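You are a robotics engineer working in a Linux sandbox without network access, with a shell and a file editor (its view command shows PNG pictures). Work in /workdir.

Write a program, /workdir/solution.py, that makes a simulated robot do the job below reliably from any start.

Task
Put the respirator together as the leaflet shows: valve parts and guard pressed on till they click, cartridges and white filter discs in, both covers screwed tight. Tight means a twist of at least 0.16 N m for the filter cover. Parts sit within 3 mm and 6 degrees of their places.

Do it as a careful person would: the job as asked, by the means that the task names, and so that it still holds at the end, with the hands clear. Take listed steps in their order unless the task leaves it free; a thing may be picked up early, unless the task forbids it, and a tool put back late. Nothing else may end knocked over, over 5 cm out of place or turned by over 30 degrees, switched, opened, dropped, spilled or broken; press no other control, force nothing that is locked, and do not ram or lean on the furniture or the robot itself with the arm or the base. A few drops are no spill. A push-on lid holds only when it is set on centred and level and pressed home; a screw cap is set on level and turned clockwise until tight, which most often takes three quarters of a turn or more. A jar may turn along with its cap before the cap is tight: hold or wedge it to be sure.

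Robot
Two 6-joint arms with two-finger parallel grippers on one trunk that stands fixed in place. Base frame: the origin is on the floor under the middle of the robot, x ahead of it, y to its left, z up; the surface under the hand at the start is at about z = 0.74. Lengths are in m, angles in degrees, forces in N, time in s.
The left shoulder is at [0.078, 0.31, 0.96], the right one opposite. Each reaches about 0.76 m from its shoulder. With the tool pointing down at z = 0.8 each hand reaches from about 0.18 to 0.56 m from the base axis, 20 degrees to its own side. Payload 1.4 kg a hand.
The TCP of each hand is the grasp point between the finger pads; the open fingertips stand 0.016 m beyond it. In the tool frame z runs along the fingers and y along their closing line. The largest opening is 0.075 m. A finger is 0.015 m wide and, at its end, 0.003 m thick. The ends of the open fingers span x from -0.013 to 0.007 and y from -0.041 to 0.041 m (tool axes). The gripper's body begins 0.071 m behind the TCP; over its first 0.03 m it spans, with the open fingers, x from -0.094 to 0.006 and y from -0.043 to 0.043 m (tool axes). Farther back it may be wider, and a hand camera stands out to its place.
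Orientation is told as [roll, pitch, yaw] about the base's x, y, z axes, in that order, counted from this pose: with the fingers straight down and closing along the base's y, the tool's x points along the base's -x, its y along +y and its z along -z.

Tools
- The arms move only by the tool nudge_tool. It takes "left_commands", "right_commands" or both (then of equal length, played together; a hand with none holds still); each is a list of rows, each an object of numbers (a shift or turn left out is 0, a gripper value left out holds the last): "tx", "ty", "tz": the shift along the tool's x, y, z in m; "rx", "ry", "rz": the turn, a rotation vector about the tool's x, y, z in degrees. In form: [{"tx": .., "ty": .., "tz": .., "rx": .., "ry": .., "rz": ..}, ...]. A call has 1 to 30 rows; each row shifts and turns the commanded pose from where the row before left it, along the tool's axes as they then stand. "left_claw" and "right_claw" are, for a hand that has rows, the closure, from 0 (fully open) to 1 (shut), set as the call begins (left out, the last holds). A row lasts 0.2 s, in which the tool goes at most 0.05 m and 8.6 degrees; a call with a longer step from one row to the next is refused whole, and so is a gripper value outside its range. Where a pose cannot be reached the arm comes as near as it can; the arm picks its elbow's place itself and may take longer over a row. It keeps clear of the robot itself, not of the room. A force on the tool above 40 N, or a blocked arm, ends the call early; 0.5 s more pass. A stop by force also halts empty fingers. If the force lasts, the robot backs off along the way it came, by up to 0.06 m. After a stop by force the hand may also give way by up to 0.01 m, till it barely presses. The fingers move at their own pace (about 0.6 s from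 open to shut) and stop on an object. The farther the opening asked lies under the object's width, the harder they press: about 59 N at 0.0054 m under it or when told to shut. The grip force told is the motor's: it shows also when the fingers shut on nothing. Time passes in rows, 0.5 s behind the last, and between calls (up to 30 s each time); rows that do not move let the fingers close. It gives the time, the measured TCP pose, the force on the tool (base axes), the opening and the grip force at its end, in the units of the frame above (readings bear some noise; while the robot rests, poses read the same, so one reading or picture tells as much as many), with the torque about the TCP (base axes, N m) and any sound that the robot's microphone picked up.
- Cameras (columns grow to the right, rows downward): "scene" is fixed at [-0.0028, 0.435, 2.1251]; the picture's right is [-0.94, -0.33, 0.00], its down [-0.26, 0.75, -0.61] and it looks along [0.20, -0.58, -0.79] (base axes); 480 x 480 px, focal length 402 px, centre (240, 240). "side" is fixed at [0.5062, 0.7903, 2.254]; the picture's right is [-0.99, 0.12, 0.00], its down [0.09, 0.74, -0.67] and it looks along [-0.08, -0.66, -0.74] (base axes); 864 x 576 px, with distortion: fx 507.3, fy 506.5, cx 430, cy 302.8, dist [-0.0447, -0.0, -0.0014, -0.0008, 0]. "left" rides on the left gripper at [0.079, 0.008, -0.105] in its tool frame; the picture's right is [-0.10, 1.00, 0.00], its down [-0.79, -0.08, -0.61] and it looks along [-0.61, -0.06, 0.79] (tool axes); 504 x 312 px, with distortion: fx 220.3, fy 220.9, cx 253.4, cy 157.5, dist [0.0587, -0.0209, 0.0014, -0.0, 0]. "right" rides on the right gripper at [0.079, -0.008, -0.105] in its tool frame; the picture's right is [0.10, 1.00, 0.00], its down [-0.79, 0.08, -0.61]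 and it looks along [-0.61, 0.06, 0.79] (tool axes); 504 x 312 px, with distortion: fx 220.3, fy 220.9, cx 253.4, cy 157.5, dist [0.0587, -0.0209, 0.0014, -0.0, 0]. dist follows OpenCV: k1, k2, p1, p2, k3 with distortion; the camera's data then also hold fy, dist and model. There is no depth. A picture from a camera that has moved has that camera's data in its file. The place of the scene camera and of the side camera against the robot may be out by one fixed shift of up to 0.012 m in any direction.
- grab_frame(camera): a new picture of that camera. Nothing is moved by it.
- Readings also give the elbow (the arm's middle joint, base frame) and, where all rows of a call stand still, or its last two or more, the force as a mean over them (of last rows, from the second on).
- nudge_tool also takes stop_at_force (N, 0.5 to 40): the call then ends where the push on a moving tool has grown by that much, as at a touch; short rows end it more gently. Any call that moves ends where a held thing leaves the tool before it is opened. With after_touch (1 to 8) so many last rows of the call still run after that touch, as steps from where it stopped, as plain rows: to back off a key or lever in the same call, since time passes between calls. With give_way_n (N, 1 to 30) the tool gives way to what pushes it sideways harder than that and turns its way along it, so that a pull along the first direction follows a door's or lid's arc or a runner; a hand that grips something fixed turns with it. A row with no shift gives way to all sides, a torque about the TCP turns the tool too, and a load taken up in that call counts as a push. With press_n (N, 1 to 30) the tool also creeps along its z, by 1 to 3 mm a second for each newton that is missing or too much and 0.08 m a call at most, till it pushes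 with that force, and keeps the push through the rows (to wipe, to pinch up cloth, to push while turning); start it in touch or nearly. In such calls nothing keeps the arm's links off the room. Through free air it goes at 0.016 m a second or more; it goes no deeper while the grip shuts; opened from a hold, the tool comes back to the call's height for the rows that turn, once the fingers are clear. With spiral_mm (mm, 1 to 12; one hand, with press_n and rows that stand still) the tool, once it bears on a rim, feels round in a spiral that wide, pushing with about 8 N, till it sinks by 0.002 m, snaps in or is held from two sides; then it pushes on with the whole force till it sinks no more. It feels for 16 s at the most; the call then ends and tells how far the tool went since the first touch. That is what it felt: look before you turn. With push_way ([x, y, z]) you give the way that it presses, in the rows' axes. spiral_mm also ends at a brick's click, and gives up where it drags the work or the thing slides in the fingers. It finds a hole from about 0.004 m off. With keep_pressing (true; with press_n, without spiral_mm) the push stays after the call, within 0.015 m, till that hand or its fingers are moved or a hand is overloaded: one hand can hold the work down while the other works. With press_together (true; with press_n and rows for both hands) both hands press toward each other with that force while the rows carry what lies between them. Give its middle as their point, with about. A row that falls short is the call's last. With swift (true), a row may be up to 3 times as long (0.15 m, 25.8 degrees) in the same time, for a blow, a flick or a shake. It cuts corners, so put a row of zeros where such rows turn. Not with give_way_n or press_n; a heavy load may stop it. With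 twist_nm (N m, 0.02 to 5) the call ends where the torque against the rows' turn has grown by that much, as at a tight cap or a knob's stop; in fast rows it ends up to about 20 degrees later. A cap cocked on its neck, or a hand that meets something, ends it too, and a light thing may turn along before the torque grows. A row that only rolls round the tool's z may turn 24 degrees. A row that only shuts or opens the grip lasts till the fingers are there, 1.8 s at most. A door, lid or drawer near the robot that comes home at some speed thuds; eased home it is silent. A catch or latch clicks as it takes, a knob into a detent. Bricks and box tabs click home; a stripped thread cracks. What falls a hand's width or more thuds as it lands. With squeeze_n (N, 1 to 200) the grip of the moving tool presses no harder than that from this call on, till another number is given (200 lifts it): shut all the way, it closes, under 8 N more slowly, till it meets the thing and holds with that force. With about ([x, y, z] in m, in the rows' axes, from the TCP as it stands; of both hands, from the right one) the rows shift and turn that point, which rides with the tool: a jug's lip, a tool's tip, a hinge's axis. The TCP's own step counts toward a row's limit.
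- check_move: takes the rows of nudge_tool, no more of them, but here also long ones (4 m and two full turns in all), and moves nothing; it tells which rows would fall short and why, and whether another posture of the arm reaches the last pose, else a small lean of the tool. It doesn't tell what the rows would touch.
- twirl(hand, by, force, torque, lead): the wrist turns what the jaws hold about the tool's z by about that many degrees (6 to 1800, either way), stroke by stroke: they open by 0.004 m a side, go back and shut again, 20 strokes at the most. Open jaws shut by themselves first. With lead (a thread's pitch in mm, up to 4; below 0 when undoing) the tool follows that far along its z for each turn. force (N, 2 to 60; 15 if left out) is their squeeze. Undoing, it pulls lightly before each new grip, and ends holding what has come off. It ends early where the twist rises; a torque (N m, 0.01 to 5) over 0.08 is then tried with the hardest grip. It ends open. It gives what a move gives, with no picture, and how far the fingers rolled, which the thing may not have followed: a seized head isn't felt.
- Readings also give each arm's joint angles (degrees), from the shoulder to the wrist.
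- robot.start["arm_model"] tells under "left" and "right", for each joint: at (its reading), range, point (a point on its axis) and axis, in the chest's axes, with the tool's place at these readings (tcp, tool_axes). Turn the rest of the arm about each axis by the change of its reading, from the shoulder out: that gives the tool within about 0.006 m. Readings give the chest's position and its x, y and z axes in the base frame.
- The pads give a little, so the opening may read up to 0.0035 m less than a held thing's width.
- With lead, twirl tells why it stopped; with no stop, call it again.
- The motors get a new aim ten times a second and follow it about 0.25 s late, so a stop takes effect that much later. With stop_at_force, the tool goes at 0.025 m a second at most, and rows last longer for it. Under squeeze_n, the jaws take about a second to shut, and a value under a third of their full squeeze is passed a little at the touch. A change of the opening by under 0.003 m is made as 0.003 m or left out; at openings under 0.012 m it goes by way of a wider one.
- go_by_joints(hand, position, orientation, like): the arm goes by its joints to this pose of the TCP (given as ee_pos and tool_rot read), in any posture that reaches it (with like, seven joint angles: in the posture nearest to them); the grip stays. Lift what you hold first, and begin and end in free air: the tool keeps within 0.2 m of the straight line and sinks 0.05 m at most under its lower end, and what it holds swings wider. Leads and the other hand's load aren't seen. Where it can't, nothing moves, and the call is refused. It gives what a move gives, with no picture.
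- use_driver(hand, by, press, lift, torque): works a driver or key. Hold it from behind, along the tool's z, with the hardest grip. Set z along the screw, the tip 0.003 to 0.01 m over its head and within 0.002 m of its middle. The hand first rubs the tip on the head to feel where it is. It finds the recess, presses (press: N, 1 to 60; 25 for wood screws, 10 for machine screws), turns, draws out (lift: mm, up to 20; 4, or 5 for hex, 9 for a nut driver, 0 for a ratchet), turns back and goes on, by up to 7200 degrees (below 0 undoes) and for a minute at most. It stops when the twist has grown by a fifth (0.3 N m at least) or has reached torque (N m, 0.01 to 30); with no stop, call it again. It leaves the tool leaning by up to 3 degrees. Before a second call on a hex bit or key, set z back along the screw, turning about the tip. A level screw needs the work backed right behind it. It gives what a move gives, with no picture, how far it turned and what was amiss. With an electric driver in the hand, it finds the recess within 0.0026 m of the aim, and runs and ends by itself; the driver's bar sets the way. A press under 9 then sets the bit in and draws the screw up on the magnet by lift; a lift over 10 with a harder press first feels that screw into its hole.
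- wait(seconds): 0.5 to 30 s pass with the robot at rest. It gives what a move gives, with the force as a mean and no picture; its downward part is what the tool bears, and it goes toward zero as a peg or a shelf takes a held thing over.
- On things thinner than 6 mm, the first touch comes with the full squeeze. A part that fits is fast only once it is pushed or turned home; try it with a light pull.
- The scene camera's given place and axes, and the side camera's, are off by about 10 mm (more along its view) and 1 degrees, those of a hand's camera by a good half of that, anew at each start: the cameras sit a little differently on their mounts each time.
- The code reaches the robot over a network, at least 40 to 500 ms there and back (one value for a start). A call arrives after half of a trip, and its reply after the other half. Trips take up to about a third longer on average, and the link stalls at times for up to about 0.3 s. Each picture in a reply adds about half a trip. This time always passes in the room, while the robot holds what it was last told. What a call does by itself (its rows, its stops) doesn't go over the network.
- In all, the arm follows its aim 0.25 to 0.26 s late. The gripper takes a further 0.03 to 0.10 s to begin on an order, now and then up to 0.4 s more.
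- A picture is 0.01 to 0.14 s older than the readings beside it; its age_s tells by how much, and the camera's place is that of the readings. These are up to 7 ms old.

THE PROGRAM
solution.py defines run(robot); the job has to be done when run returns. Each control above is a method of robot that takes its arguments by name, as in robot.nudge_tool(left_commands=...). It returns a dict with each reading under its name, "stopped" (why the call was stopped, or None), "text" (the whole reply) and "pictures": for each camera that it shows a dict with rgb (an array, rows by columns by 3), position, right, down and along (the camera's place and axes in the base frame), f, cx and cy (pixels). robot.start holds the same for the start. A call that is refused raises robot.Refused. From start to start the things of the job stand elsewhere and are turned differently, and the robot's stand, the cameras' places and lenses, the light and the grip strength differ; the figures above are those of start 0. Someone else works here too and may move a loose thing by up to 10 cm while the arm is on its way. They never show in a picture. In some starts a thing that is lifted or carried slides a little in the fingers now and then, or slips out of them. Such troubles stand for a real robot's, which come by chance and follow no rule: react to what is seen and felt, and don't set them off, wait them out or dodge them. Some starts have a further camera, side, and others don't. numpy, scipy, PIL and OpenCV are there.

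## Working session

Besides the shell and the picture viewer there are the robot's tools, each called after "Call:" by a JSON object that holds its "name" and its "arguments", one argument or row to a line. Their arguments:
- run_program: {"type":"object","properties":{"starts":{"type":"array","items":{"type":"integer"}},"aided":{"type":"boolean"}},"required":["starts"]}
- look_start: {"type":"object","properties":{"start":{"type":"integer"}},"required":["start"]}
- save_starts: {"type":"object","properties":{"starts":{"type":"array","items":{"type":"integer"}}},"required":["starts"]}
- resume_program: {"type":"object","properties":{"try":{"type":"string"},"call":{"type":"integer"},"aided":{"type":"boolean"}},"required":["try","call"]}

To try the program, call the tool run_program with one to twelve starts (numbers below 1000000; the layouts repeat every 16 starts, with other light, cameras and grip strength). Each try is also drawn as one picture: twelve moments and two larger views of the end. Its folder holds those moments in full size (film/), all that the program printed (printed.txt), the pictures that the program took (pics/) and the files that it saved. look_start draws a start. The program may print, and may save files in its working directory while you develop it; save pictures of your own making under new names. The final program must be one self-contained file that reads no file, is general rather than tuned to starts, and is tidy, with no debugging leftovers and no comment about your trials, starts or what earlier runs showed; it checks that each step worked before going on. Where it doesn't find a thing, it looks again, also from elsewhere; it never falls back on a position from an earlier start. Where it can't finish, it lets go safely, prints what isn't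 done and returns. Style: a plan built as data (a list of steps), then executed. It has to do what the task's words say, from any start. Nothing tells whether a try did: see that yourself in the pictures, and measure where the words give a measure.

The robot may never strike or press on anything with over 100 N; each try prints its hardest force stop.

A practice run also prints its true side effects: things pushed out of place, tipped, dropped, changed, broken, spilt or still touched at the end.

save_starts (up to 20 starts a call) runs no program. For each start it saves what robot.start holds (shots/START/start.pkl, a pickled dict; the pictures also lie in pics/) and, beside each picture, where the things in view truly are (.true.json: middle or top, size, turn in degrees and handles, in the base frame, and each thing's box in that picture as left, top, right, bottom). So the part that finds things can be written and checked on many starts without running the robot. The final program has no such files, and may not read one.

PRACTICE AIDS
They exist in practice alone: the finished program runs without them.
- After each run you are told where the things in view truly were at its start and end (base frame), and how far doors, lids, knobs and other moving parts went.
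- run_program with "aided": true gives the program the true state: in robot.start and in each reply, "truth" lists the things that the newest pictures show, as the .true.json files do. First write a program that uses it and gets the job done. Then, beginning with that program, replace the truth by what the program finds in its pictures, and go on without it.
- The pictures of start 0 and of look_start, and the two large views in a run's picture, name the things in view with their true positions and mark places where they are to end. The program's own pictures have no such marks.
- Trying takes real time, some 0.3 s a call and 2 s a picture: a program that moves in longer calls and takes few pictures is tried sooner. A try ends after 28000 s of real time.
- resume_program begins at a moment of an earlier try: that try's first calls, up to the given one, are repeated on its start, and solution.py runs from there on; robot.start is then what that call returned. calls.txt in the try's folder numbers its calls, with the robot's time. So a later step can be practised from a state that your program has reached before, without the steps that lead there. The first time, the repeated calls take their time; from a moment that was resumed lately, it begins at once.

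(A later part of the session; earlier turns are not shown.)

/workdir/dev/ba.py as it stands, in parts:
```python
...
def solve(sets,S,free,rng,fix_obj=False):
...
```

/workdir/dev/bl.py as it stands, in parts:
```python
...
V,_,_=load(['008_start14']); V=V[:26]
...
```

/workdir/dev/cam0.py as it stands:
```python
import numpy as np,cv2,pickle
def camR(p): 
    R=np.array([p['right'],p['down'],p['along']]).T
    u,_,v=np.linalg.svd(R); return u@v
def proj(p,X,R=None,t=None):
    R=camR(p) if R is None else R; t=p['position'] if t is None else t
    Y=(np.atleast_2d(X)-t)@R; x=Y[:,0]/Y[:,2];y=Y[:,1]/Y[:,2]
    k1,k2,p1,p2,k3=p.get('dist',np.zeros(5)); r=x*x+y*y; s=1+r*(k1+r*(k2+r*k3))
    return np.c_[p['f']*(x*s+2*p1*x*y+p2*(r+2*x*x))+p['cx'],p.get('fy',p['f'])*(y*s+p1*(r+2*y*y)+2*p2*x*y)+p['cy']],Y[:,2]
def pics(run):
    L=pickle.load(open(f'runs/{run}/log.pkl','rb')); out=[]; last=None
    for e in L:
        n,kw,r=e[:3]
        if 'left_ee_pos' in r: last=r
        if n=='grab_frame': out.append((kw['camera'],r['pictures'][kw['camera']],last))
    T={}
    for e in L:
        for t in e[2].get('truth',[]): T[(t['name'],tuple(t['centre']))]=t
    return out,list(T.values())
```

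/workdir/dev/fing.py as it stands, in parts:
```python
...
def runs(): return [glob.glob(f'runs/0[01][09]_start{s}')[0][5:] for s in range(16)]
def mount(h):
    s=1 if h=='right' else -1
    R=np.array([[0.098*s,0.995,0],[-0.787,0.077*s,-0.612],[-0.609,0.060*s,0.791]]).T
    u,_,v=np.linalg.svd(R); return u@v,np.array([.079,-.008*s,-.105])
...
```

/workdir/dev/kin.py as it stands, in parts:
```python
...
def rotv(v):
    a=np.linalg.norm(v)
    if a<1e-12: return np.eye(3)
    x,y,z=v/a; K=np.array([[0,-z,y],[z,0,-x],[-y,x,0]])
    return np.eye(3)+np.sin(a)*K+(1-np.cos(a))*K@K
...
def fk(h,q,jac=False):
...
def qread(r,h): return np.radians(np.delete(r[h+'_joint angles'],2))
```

```bash
cd /workdir && cat dev/bl.py | cut -c1-260; cat dev/ba2.py | cut -c1-200
```

```text
import sys; sys.path.insert(0,'dev')
import ba
from ba import *
ba.OFF=0.5
np.set_printoptions(precision=2,suppress=True,linewidth=200)
sets,S=pickle.load(open('dev/ba2.pkl','rb'))
V0,objs,tilt,o0=sets[0]
V,_,_=load(['008_start14']); V=V[:26]
for v in V: v['mask']=V0[0]['mask']; coarse(v,objs)
import copy
st=[(V,objs,tilt,copy.deepcopy(objs))]
for rng in (10,8,6,4,3,2,2,2): solve(st,S,[],rng,True)
h='right'; mR=np.array([[0.0978, 0.9952, 0.0001], [-0.7868, 0.0773, -0.6123], [-0.6094, 0.0598, 0.7906]]).T; mt=np.array([0.079,-0.008,-0.105])
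u,_,w=np.linalg.svd(mR); mR=u@w
L=pickle.load(open('runs/008_start14/log.pkl','rb'))
prev=[L[i-2] for i,e in enumerate(L) if e[0]=='grab_frame']
E=[]
for v,pe in zip(V,prev):
    q0=qread(v['r'],h)
    R=camR(v['p'])@mR.T; p=v['p']['position']-R@mt; q=ik(h,p,R,q0)
    Rt=v['R']@mR.T; pt=v['t']-Rt@mt; qt=ik(h,pt,Rt,q0)
    sg=np.sign(q-ik(h,*pe[3][h],q0)) 
    E.append(np.r_[1000*(pt-p),np.degrees(logm(Rt@R.T)),np.degrees(qt-q),sg, 1000*(p-v['r'][h+'_ee_pos'])])
E=np.array(E); m=E[:20].mean(0); m[12:]=0; print(E-m); print(E[:20].std(0))
import sys; sys.path.insert(0,'dev')
import ba
from ba import *
sets,S=pickle.load(open('dev/ba1.pkl','rb'))
S.update(cup_t=0,cup_f=0,po_t=0,cup_x=48,cup_z=78,cup_r=32,cup_i=29.7,bl_t=0.8,or_t=0.8,bl_h=12,or_h=12,or_k=6.5,po_z=57,po_y=-51.5)
for OFF in (0,0.5,-0.5):
    ba.OFF=OFF
    F=[k for k in S if k not in('ca_r','ca_h','co_hub','cup_t','cup_f','po_t','bl_t','or_t','bl_h','or_h','or_k','bl_k','cup_i')]
    import copy; s2=copy.deepcopy(sets); S2=dict(S)
    for rng in (4,3,3,2,2,2,2): solve(s2,S2,F,rng)
    print(OFF,{k:round(float(v),2) for k,v in S2.items()})
    for V,objs,tl,o0 in s2: print([(o[0][:9],np.round(1000*(o[2]-b[2]),1).tolist()) for o,b,t in zip(objs,o0,tl) if t==0 and 'cart' not in o[0]])
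    if OFF==0: pickle.dump((s2,S2),open('dev/ba2.pkl','wb'))
```

```bash
cd /workdir && sed -i '$d' dev/bl.py && cat >> dev/bl.py <<'EOF'
E=np.array(E)[:20]
D=[]
for v in V[:20]:
    r=v['r']; R=camR(v['p'])@mR.T; p=v['p']['position']-R@mt; Rt=v['R']@mR.T; pt=v['t']-Rt@mt
    D.append(np.r_[pt,p,r[h+'_ee_pos'],fk(h,qread(r,h))[0]]*1000)
D=np.array(D); D-=D.mean(0); print(np.c_[D,E[:,12:18]].round(1))
print('true-cam',(D[:,:3]-D[:,3:6]).std(0),'true-ee',(D[:,:3]-D[:,6:9]).std(0),'true',D[:,:3].std(0))
EOF
python3 dev/bl.py | cut -c1-150 | tail -22
```

```text
rng 2 n 11988 med 0.277
[[  1.6   4.3   7.7   1.8   3.9   7.5   2.1   4.5   7.7   2.1   4.5   7.5  -1.   -1.    1.    1.    1.   -1. ]
 [  3.3  -3.7   5.6   2.3  -2.6   4.9   2.5  -2.6   5.6   2.3  -2.2   5.4   1.   -1.    1.   -1.   -1.   -1. ]
 [ -1.2   1.6   2.1  -0.6   0.3   1.9  -0.3   0.7   2.   -0.5   0.7   1.9  -1.   -1.    1.   -1.   -1.    1. ]
 [  1.7  -2.1  -3.6   0.8  -1.1  -3.6   1.2  -1.4  -3.5   1.3  -1.3  -3.4   1.   -1.    1.   -1.    1.    1. ]
 [ -1.3   1.4   6.3  -0.6   0.3   5.7  -0.3   0.6   5.8  -0.1   0.4   5.7  -1.   -1.    1.   -1.   -1.    1. ]
 [ -0.9  -4.6 -11.7  -1.8  -3.9 -11.2  -1.6  -4.4 -11.3  -1.5  -4.5 -11.4   1.   -1.    1.   -1.   -1.   -1. ]
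 [  5.6   0.7  11.2   5.2   1.8  10.5   5.5   1.8  10.8   5.5   1.6  10.4   1.   -1.    1.    1.    1.    1. ]
 [ -3.4  -0.1 -10.9  -2.2  -0.7  -9.1  -4.   -1.4 -11.6  -4.1  -1.4 -11.5  -1.   -1.    1.   -1.   -1.   -1. ]
 [ -2.    3.1   2.5  -1.1   2.    2.3  -1.2   2.1   2.6  -1.3   1.8   2.4  -1.   -1.    1.   -1.    1.    1. ]
 [ -4.    1.6 -10.2  -3.7   0.2  -9.9  -3.5   0.4  -9.3  -3.4   0.4  -9.7  -1.   -1.    1.   -1.    1.    1. ]
 [  0.4   3.5   5.8   1.    2.7   5.2   1.4   2.9   5.8   1.1   3.4   5.9  -1.   -1.    1.   -1.   -1.   -1. ]
 [ -1.8  -3.8  -9.6  -2.6  -3.   -9.3  -2.3  -3.4  -9.2  -2.3  -3.4  -9.1   1.   -1.    1.   -1.    1.    1. ]
 [ -5.2   1.9  -9.3  -4.1   1.2  -8.4  -5.2   0.7  -8.8  -5.4   1.   -9.2  -1.   -1.    1.   -1.    1.   -1. ]
 [  3.4  -0.7  10.7   2.7   0.4  10.1   3.2   0.6  10.6   3.1   0.6  10.5   1.   -1.    1.   -1.    1.   -1. ]
 [  3.1  -0.3  -8.1   1.9   0.4  -7.7   2.4   0.3  -7.7   2.2   0.5  -7.2   1.   -1.    1.    1.    1.   -1. ]
 [ -4.3   2.4   4.4  -3.4   1.5   4.1  -3.4   1.5   4.1  -3.7   1.8   4.2  -1.   -1.    1.   -1.    1.    1. ]
 [  3.9  -2.    5.1   3.1  -0.9   4.7   3.4  -1.    4.9   3.3  -1.3   4.6   1.   -1.    1.   -1.   -1.   -1. ]
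 [ -1.6   4.1   5.3  -1.    2.7   5.   -0.4   3.1   5.8  -0.4   3.5   6.2  -1.   -1.    1.   -1.    1.   -1. ]
 [  1.   -4.5   3.6   0.5  -3.4   3.3   0.6  -3.5   3.4   1.   -3.7   3.5   1.   -1.    1.   -1.   -1.   -1. ]
 [  1.7  -2.9  -6.8   1.6  -1.7  -6.    0.7  -2.5  -6.9   0.9  -2.4  -6.9   1.   -1.    1.   -1.    1.    1. ]]
true-cam [0.77 1.   0.62] true-ee [0.7  0.9  0.38] true [2.95 2.83 7.62]
```

```bash
cd /workdir && cat > dev/fing2.py <<'EOF'
import sys; sys.path.insert(0,'dev')
from fing import *
from scipy.ndimage import gaussian_filter1d
C=[]
for s,run in enumerate(runs()):
    P,T=pics(run)
    for h in ('right','left'):
        W=[(p,r) for hh,p,r in P if hh==h]
        V=[(p,r[h+'_gripper_width'],p['rgb'][...,0].astype(np.float32)) for p,r in W[-5:]]
        V.append((W[0][0],W[0][1][h+'_gripper_width'],np.mean([p['rgb'][...,0] for p,r in W[:10]],0).astype(np.float32)))
        C.append(dict(h=h,V=V,x=np.zeros(6),s=s))
F=np.array([[[-33.6,0,-15.4],[-9,0,15.5],[2,0,16],[4,1.5,14],[6,5.8,-12],[6,19,-43]],[[-33.6,0,-15.4],[-9,0,15.5],[2,0,16],[4,1.5,14],[6,5.8,-12],[6,15,-45]]],float)
SEG=[(0,f) for f in np.linspace(.05,.95,14)]+[(1,f) for f in (.2,.5,.8)]+[(2,.5)]+[(3,f) for f in np.linspace(.08,.9,8)]+[(4,f) for f in np.linspace(.1,.9,12)]
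si=np.array([a for a,b in SEG]); sf=np.array([b for a,b in SEG])[:,None]
def pts(F,h,w,df=0):
    out=[]
    for k,sg in enumerate((-1,1)):
        X=(F[k,si]*(1-sf-df)+F[k,si+1]*(sf+df))/1000; X=X+[0,w/2,0]; X[:,1]*=sg*(1 if h=='right' else -1); out.append(X)
    return np.vstack(out)
def pr(c,p,X,x=None):
    x=c['x'] if x is None else x; R,t=mount(c['h']); return proj(p,X,rotv(x[3:])@R,t+x[:3])[0]-.5
def normals(c,p,w):
    U=pr(c,p,pts(F,c['h'],w)); d=pr(c,p,pts(F,c['h'],w,.01))-U; n=d[:,::-1]*[1,-1]; n/=np.linalg.norm(n,axis=1)[:,None]
    n*=np.repeat([-1,1],len(si))[:,None]*(1 if c['h']=='right' else -1); return U,n
def samp(im,Q): return cv2.remap(im,Q[...,0].astype(np.float32),Q[...,1].astype(np.float32),cv2.INTER_CUBIC)
for c in C:
    p,w,im=c['V'][-1]; g=cv2.GaussianBlur(im,(0,0),1.5); best=(-1e9,)
    for dz in (-12,-8,-4,0,4,8,12):
      for dx in range(-18,19,2):
        for dy in range(-18,19,2):
            x=np.r_[mount(c['h'])[0]@[dx,dy,dz]/1000,0,0,0]; c['x']=x; U,n=normals(c,p,w)
            sc=np.sum(samp(g,(U+2*n)[None])-samp(g,(U-2*n)[None]))
            if sc>best[0]: best=(sc,x)
    c['x']=best[1]
F0=F.copy()
for it,rng in enumerate((5,4,3,3,2,2,2,2)):
    nF=F.size; n_=nF+6*len(C); H=np.zeros((n_,n_)); b=np.zeros(n_); RR=[]
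    for i,c in enumerate(C):
        c['r']=[]
        for p,w,im in c['V']:
            U,n=normals(c,p,w); s=np.arange(-rng-2,rng+2.01,.25)
            G=gaussian_filter1d(samp(im,U[:,None]+s[None,:,None]*n[:,None]),2.5,axis=1,order=1)*4; G[:,:8]=0;G[:,-8:]=0
            j=np.clip(G.argmax(1),1,len(s)-2); a=np.arange(len(j)); g0,g1,g2=G[a,j-1],G[a,j],G[a,j+1]; d=s[j]+.125*(g0-g2)/(g0-2*g1+g2-1e-9)
            ok=(g1>12)&(j>8)&(j<len(s)-9)
            if w<0.03: ok&=np.tile(si>=3,2)
            X=pts(F,c['h'],w); J=np.zeros((len(U),nF+6))
            for k in range(nF):
                E=F.copy(); E.flat[k]+=.01; J[:,k]=((pr(c,p,pts(E,c['h'],w))-U)*n).sum(1)/.01
            for k in range(6):
                x=c['x'].copy(); x[k]+=1e-6; J[:,nF+k]=((pr(c,p,X,x)-U)*n).sum(1)/1e-6
            wt=ok/.3/np.sqrt(1+(d/(.2*rng))**2); J*=wt[:,None]; ix=np.r_[np.arange(nF),nF+6*i+np.arange(6)]
            H[np.ix_(ix,ix)]+=J.T@J; b[ix]+=J.T@(np.where(ok,d,0)*wt); c['r']+=list(d[ok])
        RR+=c['r']
    Pw=np.ones_like(F)/4.; Pw[:,:3,1]=10
    pw=np.r_[Pw.ravel(),np.tile([1/.006]*3+[1/.01]*3,len(C))]**2; x0=np.r_[(F-F0).ravel(),np.concatenate([c['x'] for c in C])]
    dx=np.linalg.solve(H+np.diag(pw),b-pw*x0); F+=dx[:nF].reshape(F.shape)
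    for i,c in enumerate(C): c['x']=c['x']+dx[nF+6*i:nF+6*i+6]
    print(rng,np.median(np.abs(RR)).round(3),len(RR))
print(F.round(2).tolist())
X=np.array([c['x'] for c in C])*([1000]*3+[57.3]*3); print(X.mean(0),X.std(0)); print(np.c_[X,[np.median(np.abs(c['r'])) for c in C]][[2,3,8,9,28,29]])
print(np.abs(X).max(0),max(np.median(np.abs(c['r'])) for c in C))
pickle.dump((F,[(c['s'],c['h'],c['x']) for c in C]),open('dev/fing.pkl','wb'))
EOF
time python3 dev/fing2.py | cut -c1-400
```

```text
5 1.058 10547
4 0.333 10771
3 0.248 10479
3 0.213 10584
2 0.216 10401
2 0.2 10410
2 0.183 10595
2 0.171 10524
[[[-30.14, 0.25, -13.63], [-7.53, -0.04, 13.23], [3.88, 0.17, 14.04], [5.58, 2.04, 13.04], [4.61, 7.58, -13.64], [4.44, 19.8, -42.6]], [[-26.88, 0.38, -10.78], [-6.53, -0.04, 13.73], [5.0, 0.05, 14.33], [5.84, 1.87, 13.45], [6.6, 6.54, -14.96], [7.72, 17.55, -43.87]]]
[-1.53 -0.15  0.42 -0.03 -0.02  0.02] [4.05 3.74 4.88 0.36 0.35 0.57]
[[ 1.66  7.91  1.5  -0.8   0.17 -0.32  0.2 ]
 [-2.89 -3.4   5.31  0.1  -0.54  0.75  0.18]
 [ 6.57 -0.8  -1.25 -0.59 -0.22 -0.45  0.17]
 [-5.49 -4.62  9.43 -0.22 -0.2   0.38  0.19]
 [-4.89  1.82 -6.64  0.22 -0.61 -0.35  0.18]
 [ 3.24  3.47 -5.79  0.08  0.55  0.38  0.16]]
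[ 8.82  8.5  11.35  0.82  0.72  1.49] 0.21605651453137398
real	0m23.290s
user	0m23.238s
sys	0m0.152s
```

```bash
cd /workdir && python3 - <<'EOF'
import sys; sys.path.insert(0,'dev')
from fing import *
ims=[]
for s,run in enumerate(runs()):
    P,T=pics(run)
    for h,k in (('right',8),('left',7)):
        ims.append([p['rgb'] for hh,p,r in P if hh==h][k][:200])
M=np.vstack([np.hstack(ims[i*4:i*4+4]) for i in range(8)])
cv2.imwrite('dev/a.png',M[...,::-1])
EOF
```

```text
(no output)
```

View /workdir/dev/a.png

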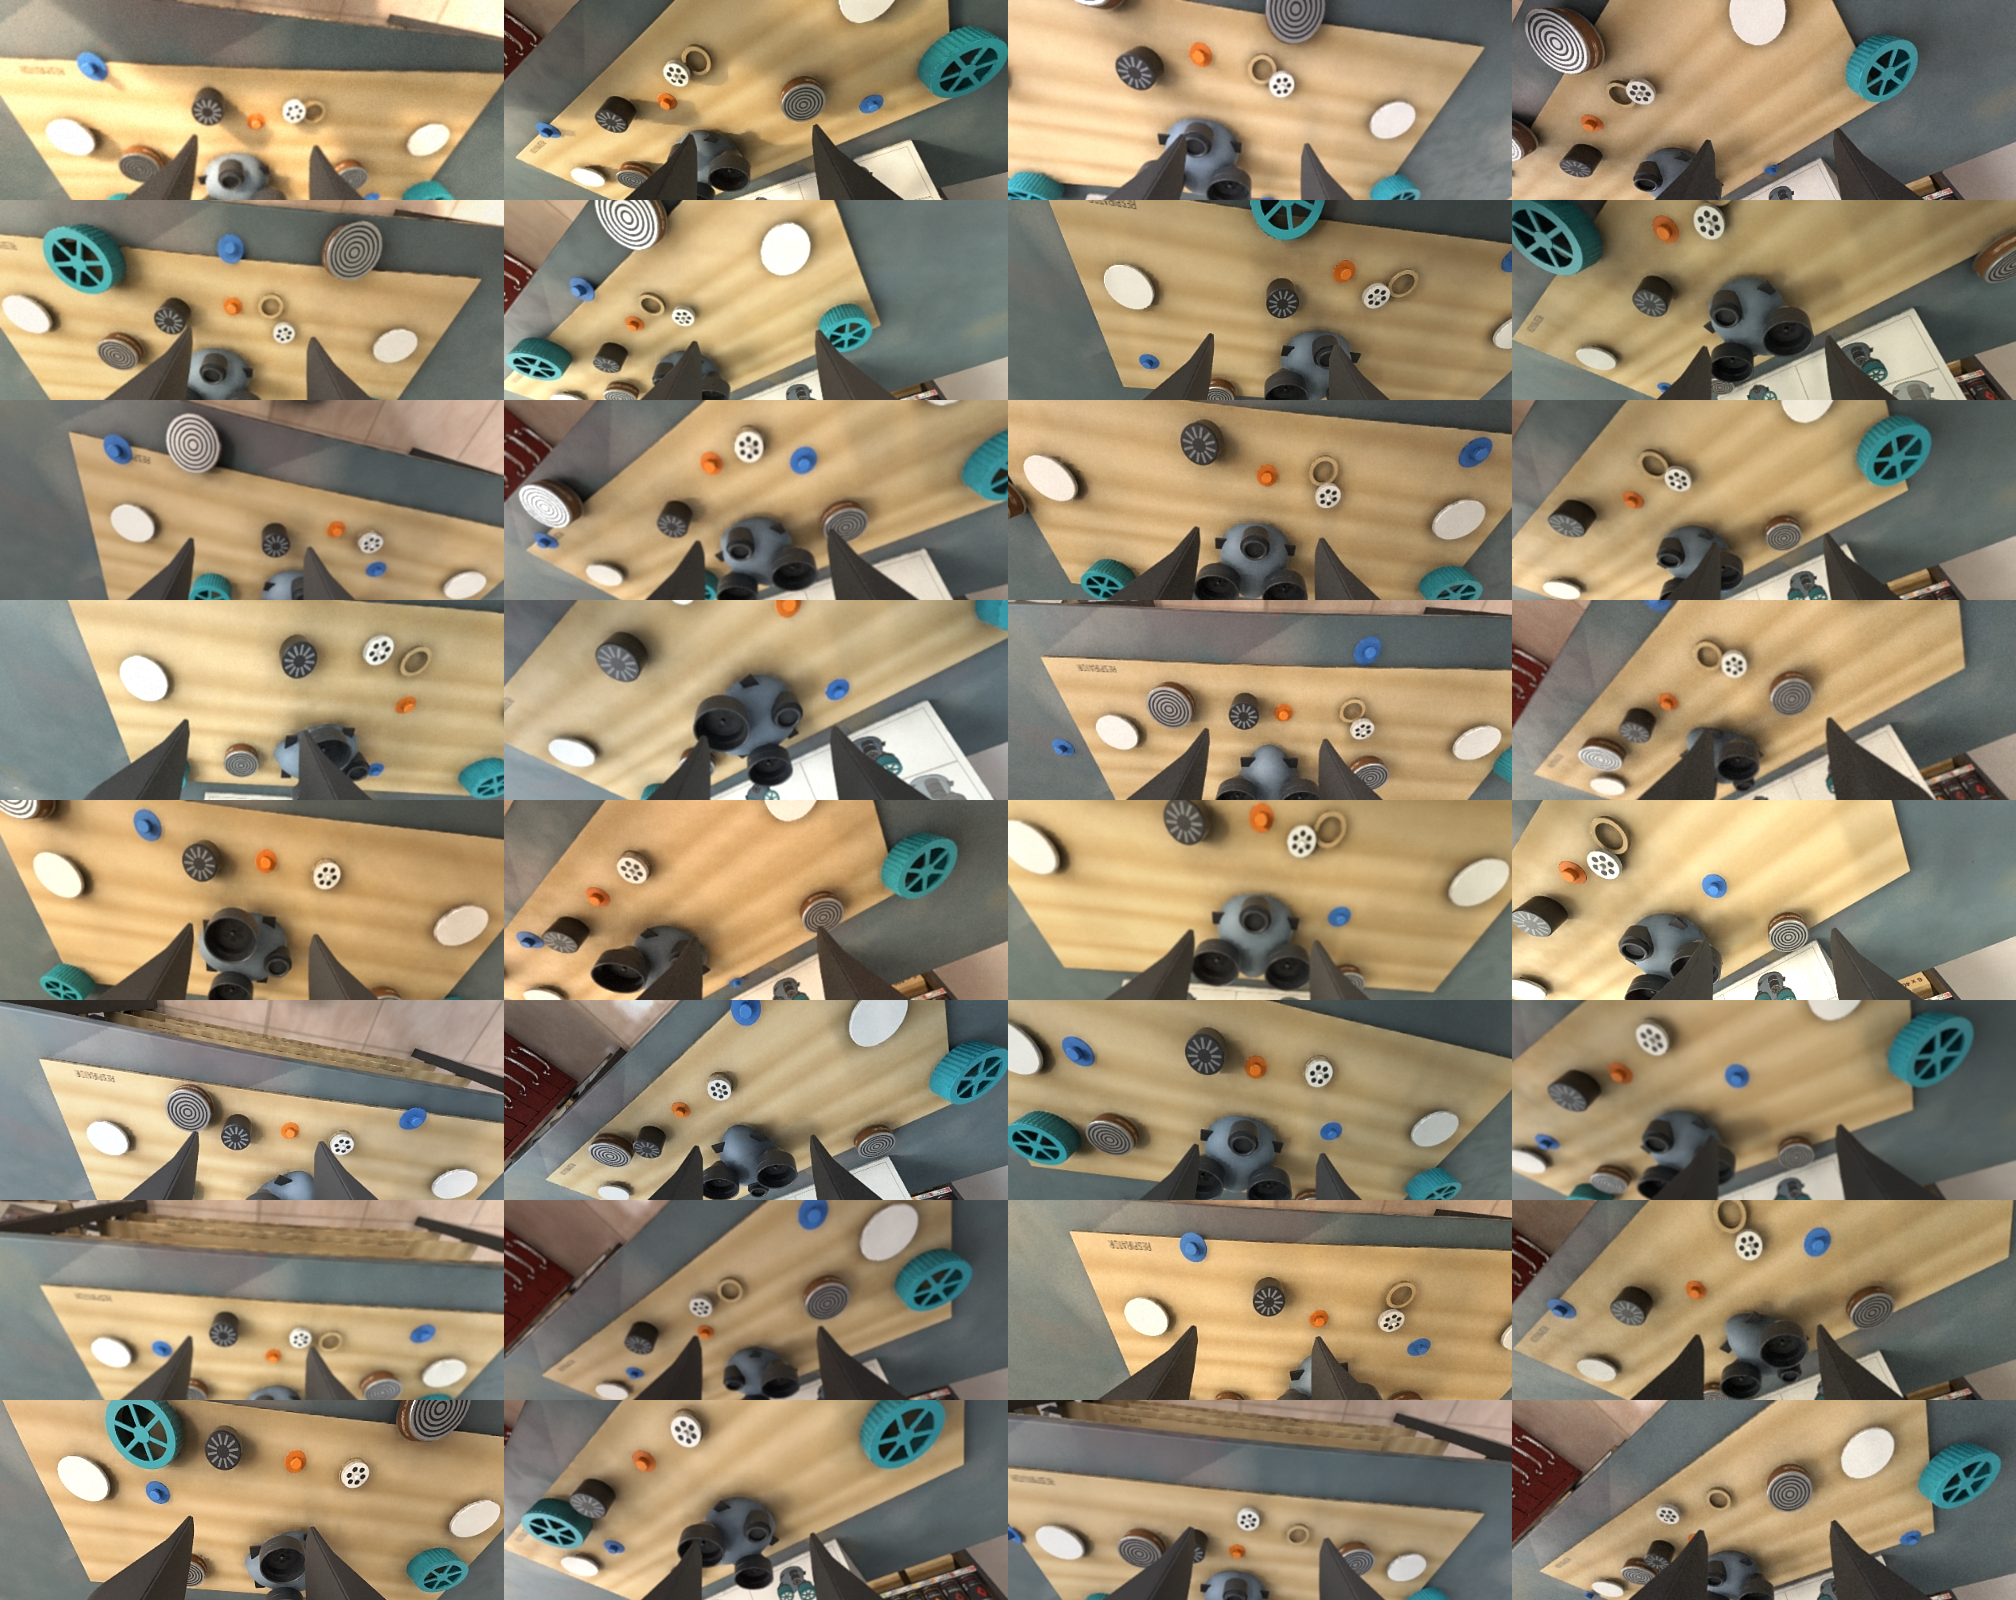

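```bash
mkdir -p /workdir/src && cd /workdir/src && cat > a_geom.py <<'EOF'
"""Puts the respirator together as its leaflet shows.

The hand cameras find the parts by colour and pattern and measure them by fitting
their outlines. One Kalman filter holds the parts' poses together with the errors of
the arms and cameras, so each picture also tells where the fingers truly are.
The job is the list PLAN at the end of this file; run() works through it.
"""
import cv2
import numpy as np
from scipy.ndimage import gaussian_filter1d
from scipy.spatial.transform import Rotation

MM = 0.001
DEG = np.pi / 180
UP = np.array([0.0, 0.0, 1.0])
HANDS = ("left", "right")
SIDE = {"left": 1, "right": -1}
OTHER = {"left": "right", "right": "left"}
TABLE_Z = 0.740
BOARD_Z = 0.748
BOARD_HALF = np.array([0.15, 0.33])


# ---------------------------------------------------------------- poses

def norm(v):
    return float(np.linalg.norm(v))


def skew(v):
    return np.array([[0, -v[2], v[1]], [v[2], 0, -v[0]], [-v[1], v[0], 0]])


def rot(v):
    """The rotation matrix of a rotation vector."""
    angle = norm(v)
    if angle < 1e-12:
        return np.eye(3)
    k = skew(np.asarray(v) / angle)
    return np.eye(3) + np.sin(angle) * k + (1 - np.cos(angle)) * k @ k


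def rotvec(matrix):
    return Rotation.from_matrix(matrix).as_rotvec()


def turn_onto(a, b):
    """The least rotation that takes the unit vector a to the unit vector b."""
    axis = np.cross(a, b)
    return rot(axis / max(norm(axis), 1e-12) * np.arctan2(norm(axis), a @ b))


class Pose:
    """A rigid motion: a rotation R, then a shift t."""

    def __init__(self, t=(0, 0, 0), R=None):
        self.t = np.array(t, float)
        self.R = np.eye(3) if R is None else R

    def __matmul__(self, other):
        return Pose(self.t + self.R @ other.t, self.R @ other.R)

    def __call__(self, points):
        return np.asarray(points) @ self.R.T + self.t

    def inv(self):
        return Pose(-self.R.T @ self.t, self.R.T)

    def shifted(self, shift):
        return Pose(self.t + shift, self.R)

    def nudged(self, step):
        """Shifted by step[:3] and turned about its own origin by step[3:]."""
        return Pose(self.t + step[:3], rot(step[3:]) @ self.R)

    def step_to(self, other):
        return np.r_[other.t - self.t, rotvec(other.R @ self.R.T)]


POINTING_DOWN = np.diag([-1.0, 1.0, -1.0])


def tool_axes(heading, lean):
    """Fingers down, leaning by 'lean' toward the compass direction 'heading'."""
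    return rot(UP * heading) @ rot([0, -lean, 0]) @ POINTING_DOWN


# ---------------------------------------------------------------- the arms' geometry

JOINT_ZERO = np.array([0, 0, 90, 0, 90, 0]) * DEG
JOINT_LOW = np.array([-148, -88, 2, -88, 2, -118]) * DEG
JOINT_HIGH = np.array([173, 118, 175, 88, 178, 118]) * DEG
JOINT_POINTS = np.array([[0.06, 0, 0], [0.08, 0, 0], [0.08, 0, 0.264],
                         [0.325, 0, 0.324], [0.399, 0, 0.324], [0.4343, 0, 0.324]])
TCP_AT_ZERO = Pose([0.5653, 0, 0.28], np.array([[0.0, 0, 1], [0, 1, 0], [-1, 0, 0]]))
UPPER_ARM = 0.264
FOREARM = np.hypot(0.245, 0.06)
FOREARM_SLANT = np.arctan2(0.06, 0.245)


def arm_base(hand):
    return np.array([0, 0.3 * SIDE[hand], 0.96])


def forward(hand, q):
    """The tool's pose, its Jacobian and the joints' places at the joint angles q."""
    s = SIDE[hand]
    axes = np.array([[0, 0, -s], [0, 1, 0], [0, 1, 0], [0, 1, 0], [0, 0, s], [-s, 0, 0]], float)
    link = Pose(arm_base(hand))
    points, ways = [], []
    for point, axis, angle in zip(JOINT_POINTS, axes, q - JOINT_ZERO):
        points.append(link(point))
        ways.append(link.R @ axis)
        turn = rot(axis * angle)
        link = link @ Pose(point - turn @ point, turn)
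    tool = link @ TCP_AT_ZERO
    points, ways = np.array(points), np.array(ways)
    return tool, np.vstack([np.cross(ways, tool.t - points).T, ways.T]), points


def inverse(hand, tool):
    """The joint angles (elbow up) for a tool pose, and how much stretch the arm has left."""
    s = SIDE[hand]
    flange = tool @ TCP_AT_ZERO.inv()
    wrist = flange(JOINT_POINTS[4]) - arm_base(hand) - JOINT_POINTS[0]
    azimuth = np.arctan2(wrist[1], wrist[0])
    axes = rot(-UP * azimuth) @ flange.R
    pitch = np.arctan2(-axes[2, 0], axes[0, 0])
    swing = np.arcsin(np.clip(axes[1, 0], -1, 1))
    roll = np.arctan2(-axes[1, 2], axes[1, 1])
    out = np.hypot(wrist[0], wrist[1]) - 0.02 - 0.074 * np.cos(pitch)
    up = wrist[2] + 0.074 * np.sin(pitch)
    span = np.hypot(out, up)
    bend = np.arccos(np.clip((span ** 2 - UPPER_ARM ** 2 - FOREARM ** 2) / (2 * UPPER_ARM * FOREARM), -1, 1))
    shoulder = np.arctan2(out, up) - np.arctan2(FOREARM * np.sin(bend), UPPER_ARM + FOREARM * np.cos(bend))
    elbow = bend - np.pi / 2 + FOREARM_SLANT
    q = np.array([-s * azimuth, shoulder, elbow, pitch - shoulder - elbow, s * swing, -s * roll])
    return q + JOINT_ZERO, UPPER_ARM + FOREARM - span


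def read_pose(reply, hand):
    turn = Rotation.from_euler("xyz", reply[hand + "_tool_rot"], degrees=True).as_matrix()
    return Pose(reply[hand + "_ee_pos"], turn @ POINTING_DOWN)


EOF
cd /workdir && cat > dev/t.py <<'EOF'
import sys; sys.path.insert(0,'dev'); exec(open('src/a_geom.py').read())
import kin
rng=np.random.default_rng(0); m=0
for h in HANDS:
    for i in range(200):
        q=np.array([20,25,85,60,90,0])*DEG+rng.uniform(-1,1,6)*np.array([50,25,40,25,40,110])*DEG
        T,J,_=forward(h,q); p,R,J2=kin.fk(h,q,True)
        m=max(m,np.abs(T.t-p).max(),np.abs(J-J2).max(),np.abs(inverse(h,T)[0]-q).max())
print(m)
EOF
python3 dev/t.py | cut -c1-200
```

```text
4.218847493575595e-15
```

```bash
cd /workdir && ls && ls dev src && cat src/a_geom.py
```

```text
dev
pics
runs
shots
solution.py
src
start0
dev:
a.png
an1.py
ba.py
ba1.py
ba2.pkl
ba2.py
bl.py
cam0.py
crop.py
fing.pkl
fing.py
fing2.py
kfit.py
kin.py
kin0.py
lib0.py
m1.py
m_left.png
m_right.png
mont.py
t.py
zoom1.py

src:
a_geom.py
"""Puts the respirator together as its leaflet shows.

The hand cameras find the parts by colour and pattern and measure them by fitting
their outlines. One Kalman filter holds the parts' poses together with the errors of
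the arms and cameras, so each picture also tells where the fingers truly are.
The job is the list PLAN at the end of this file; run() works through it.
"""
import cv2
import numpy as np
from scipy.ndimage import gaussian_filter1d
from scipy.spatial.transform import Rotation

MM = 0.001
DEG = np.pi / 180
UP = np.array([0.0, 0.0, 1.0])
HANDS = ("left", "right")
SIDE = {"left": 1, "right": -1}
OTHER = {"left": "right", "right": "left"}
TABLE_Z = 0.740
BOARD_Z = 0.748
BOARD_HALF = np.array([0.15, 0.33])


# ---------------------------------------------------------------- poses

def norm(v):
    return float(np.linalg.norm(v))


def skew(v):
    return np.array([[0, -v[2], v[1]], [v[2], 0, -v[0]], [-v[1], v[0], 0]])


def rot(v):
    """The rotation matrix of a rotation vector."""
    angle = norm(v)
    if angle < 1e-12:
        return np.eye(3)
    k = skew(np.asarray(v) / angle)
    return np.eye(3) + np.sin(angle) * k + (1 - np.cos(angle)) * k @ k


def rotvec(matrix):
    return Rotation.from_matrix(matrix).as_rotvec()


def turn_onto(a, b):
    """The least rotation that takes the unit vector a to the unit vector b."""
    axis = np.cross(a, b)
    return rot(axis / max(norm(axis), 1e-12) * np.arctan2(norm(axis), a @ b))


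class Pose:
    """A rigid motion: a rotation R, then a shift t."""

    def __init__(self, t=(0, 0, 0), R=None):
        self.t = np.array(t, float)
        self.R = np.eye(3) if R is None else R

    def __matmul__(self, other):
        return Pose(self.t + self.R @ other.t, self.R @ other.R)

    def __call__(self, points):
        return np.asarray(points) @ self.R.T + self.t

    def inv(self):
        return Pose(-self.R.T @ self.t, self.R.T)

    def shifted(self, shift):
        return Pose(self.t + shift, self.R)

    def nudged(self, step):
        """Shifted by step[:3] and turned about its own origin by step[3:]."""
        return Pose(self.t + step[:3], rot(step[3:]) @ self.R)

    def step_to(self, other):
        return np.r_[other.t - self.t, rotvec(other.R @ self.R.T)]


POINTING_DOWN = np.diag([-1.0, 1.0, -1.0])


def tool_axes(heading, lean):
    """Fingers down, leaning by 'lean' toward the compass direction 'heading'."""
    return rot(UP * heading) @ rot([0, -lean, 0]) @ POINTING_DOWN


# ---------------------------------------------------------------- the arms' geometry

JOINT_ZERO = np.array([0, 0, 90, 0, 90, 0]) * DEG
JOINT_LOW = np.array([-148, -88, 2, -88, 2, -118]) * DEG
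JOINT_HIGH = np.array([173, 118, 175, 88, 178, 118]) * DEG
JOINT_POINTS = np.array([[0.06, 0, 0], [0.08, 0, 0], [0.08, 0, 0.264],
                         [0.325, 0, 0.324], [0.399, 0, 0.324], [0.4343, 0, 0.324]])
TCP_AT_ZERO = Pose([0.5653, 0, 0.28], np.array([[0.0, 0, 1], [0, 1, 0], [-1, 0, 0]]))
UPPER_ARM = 0.264
FOREARM = np.hypot(0.245, 0.06)
FOREARM_SLANT = np.arctan2(0.06, 0.245)


def arm_base(hand):
    return np.array([0, 0.3 * SIDE[hand], 0.96])


def forward(hand, q):
    """The tool's pose, its Jacobian and the joints' places at the joint angles q."""
    s = SIDE[hand]
    axes = np.array([[0, 0, -s], [0, 1, 0], [0, 1, 0], [0, 1, 0], [0, 0, s], [-s, 0, 0]], float)
    link = Pose(arm_base(hand))
    points, ways = [], []
    for point, axis, angle in zip(JOINT_POINTS, axes, q - JOINT_ZERO):
        points.append(link(point))
        ways.append(link.R @ axis)
        turn = rot(axis * angle)
        link = link @ Pose(point - turn @ point, turn)
    tool = link @ TCP_AT_ZERO
    points, ways = np.array(points), np.array(ways)
    return tool, np.vstack([np.cross(ways, tool.t - points).T, ways.T]), points


def inverse(hand, tool):
    """The joint angles (elbow up) for a tool pose, and how much stretch the arm has left."""
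    s = SIDE[hand]
    flange = tool @ TCP_AT_ZERO.inv()
    wrist = flange(JOINT_POINTS[4]) - arm_base(hand) - JOINT_POINTS[0]
    azimuth = np.arctan2(wrist[1], wrist[0])
    axes = rot(-UP * azimuth) @ flange.R
    pitch = np.arctan2(-axes[2, 0], axes[0, 0])
    swing = np.arcsin(np.clip(axes[1, 0], -1, 1))
    roll = np.arctan2(-axes[1, 2], axes[1, 1])
    out = np.hypot(wrist[0], wrist[1]) - 0.02 - 0.074 * np.cos(pitch)
    up = wrist[2] + 0.074 * np.sin(pitch)
    span = np.hypot(out, up)
    bend = np.arccos(np.clip((span ** 2 - UPPER_ARM ** 2 - FOREARM ** 2) / (2 * UPPER_ARM * FOREARM), -1, 1))
    shoulder = np.arctan2(out, up) - np.arctan2(FOREARM * np.sin(bend), UPPER_ARM + FOREARM * np.cos(bend))
    elbow = bend - np.pi / 2 + FOREARM_SLANT
    q = np.array([-s * azimuth, shoulder, elbow, pitch - shoulder - elbow, s * swing, -s * roll])
    return q + JOINT_ZERO, UPPER_ARM + FOREARM - span


def read_pose(reply, hand):
    turn = Rotation.from_euler("xyz", reply[hand + "_tool_rot"], degrees=True).as_matrix()
    return Pose(reply[hand + "_ee_pos"], turn @ POINTING_DOWN)
```

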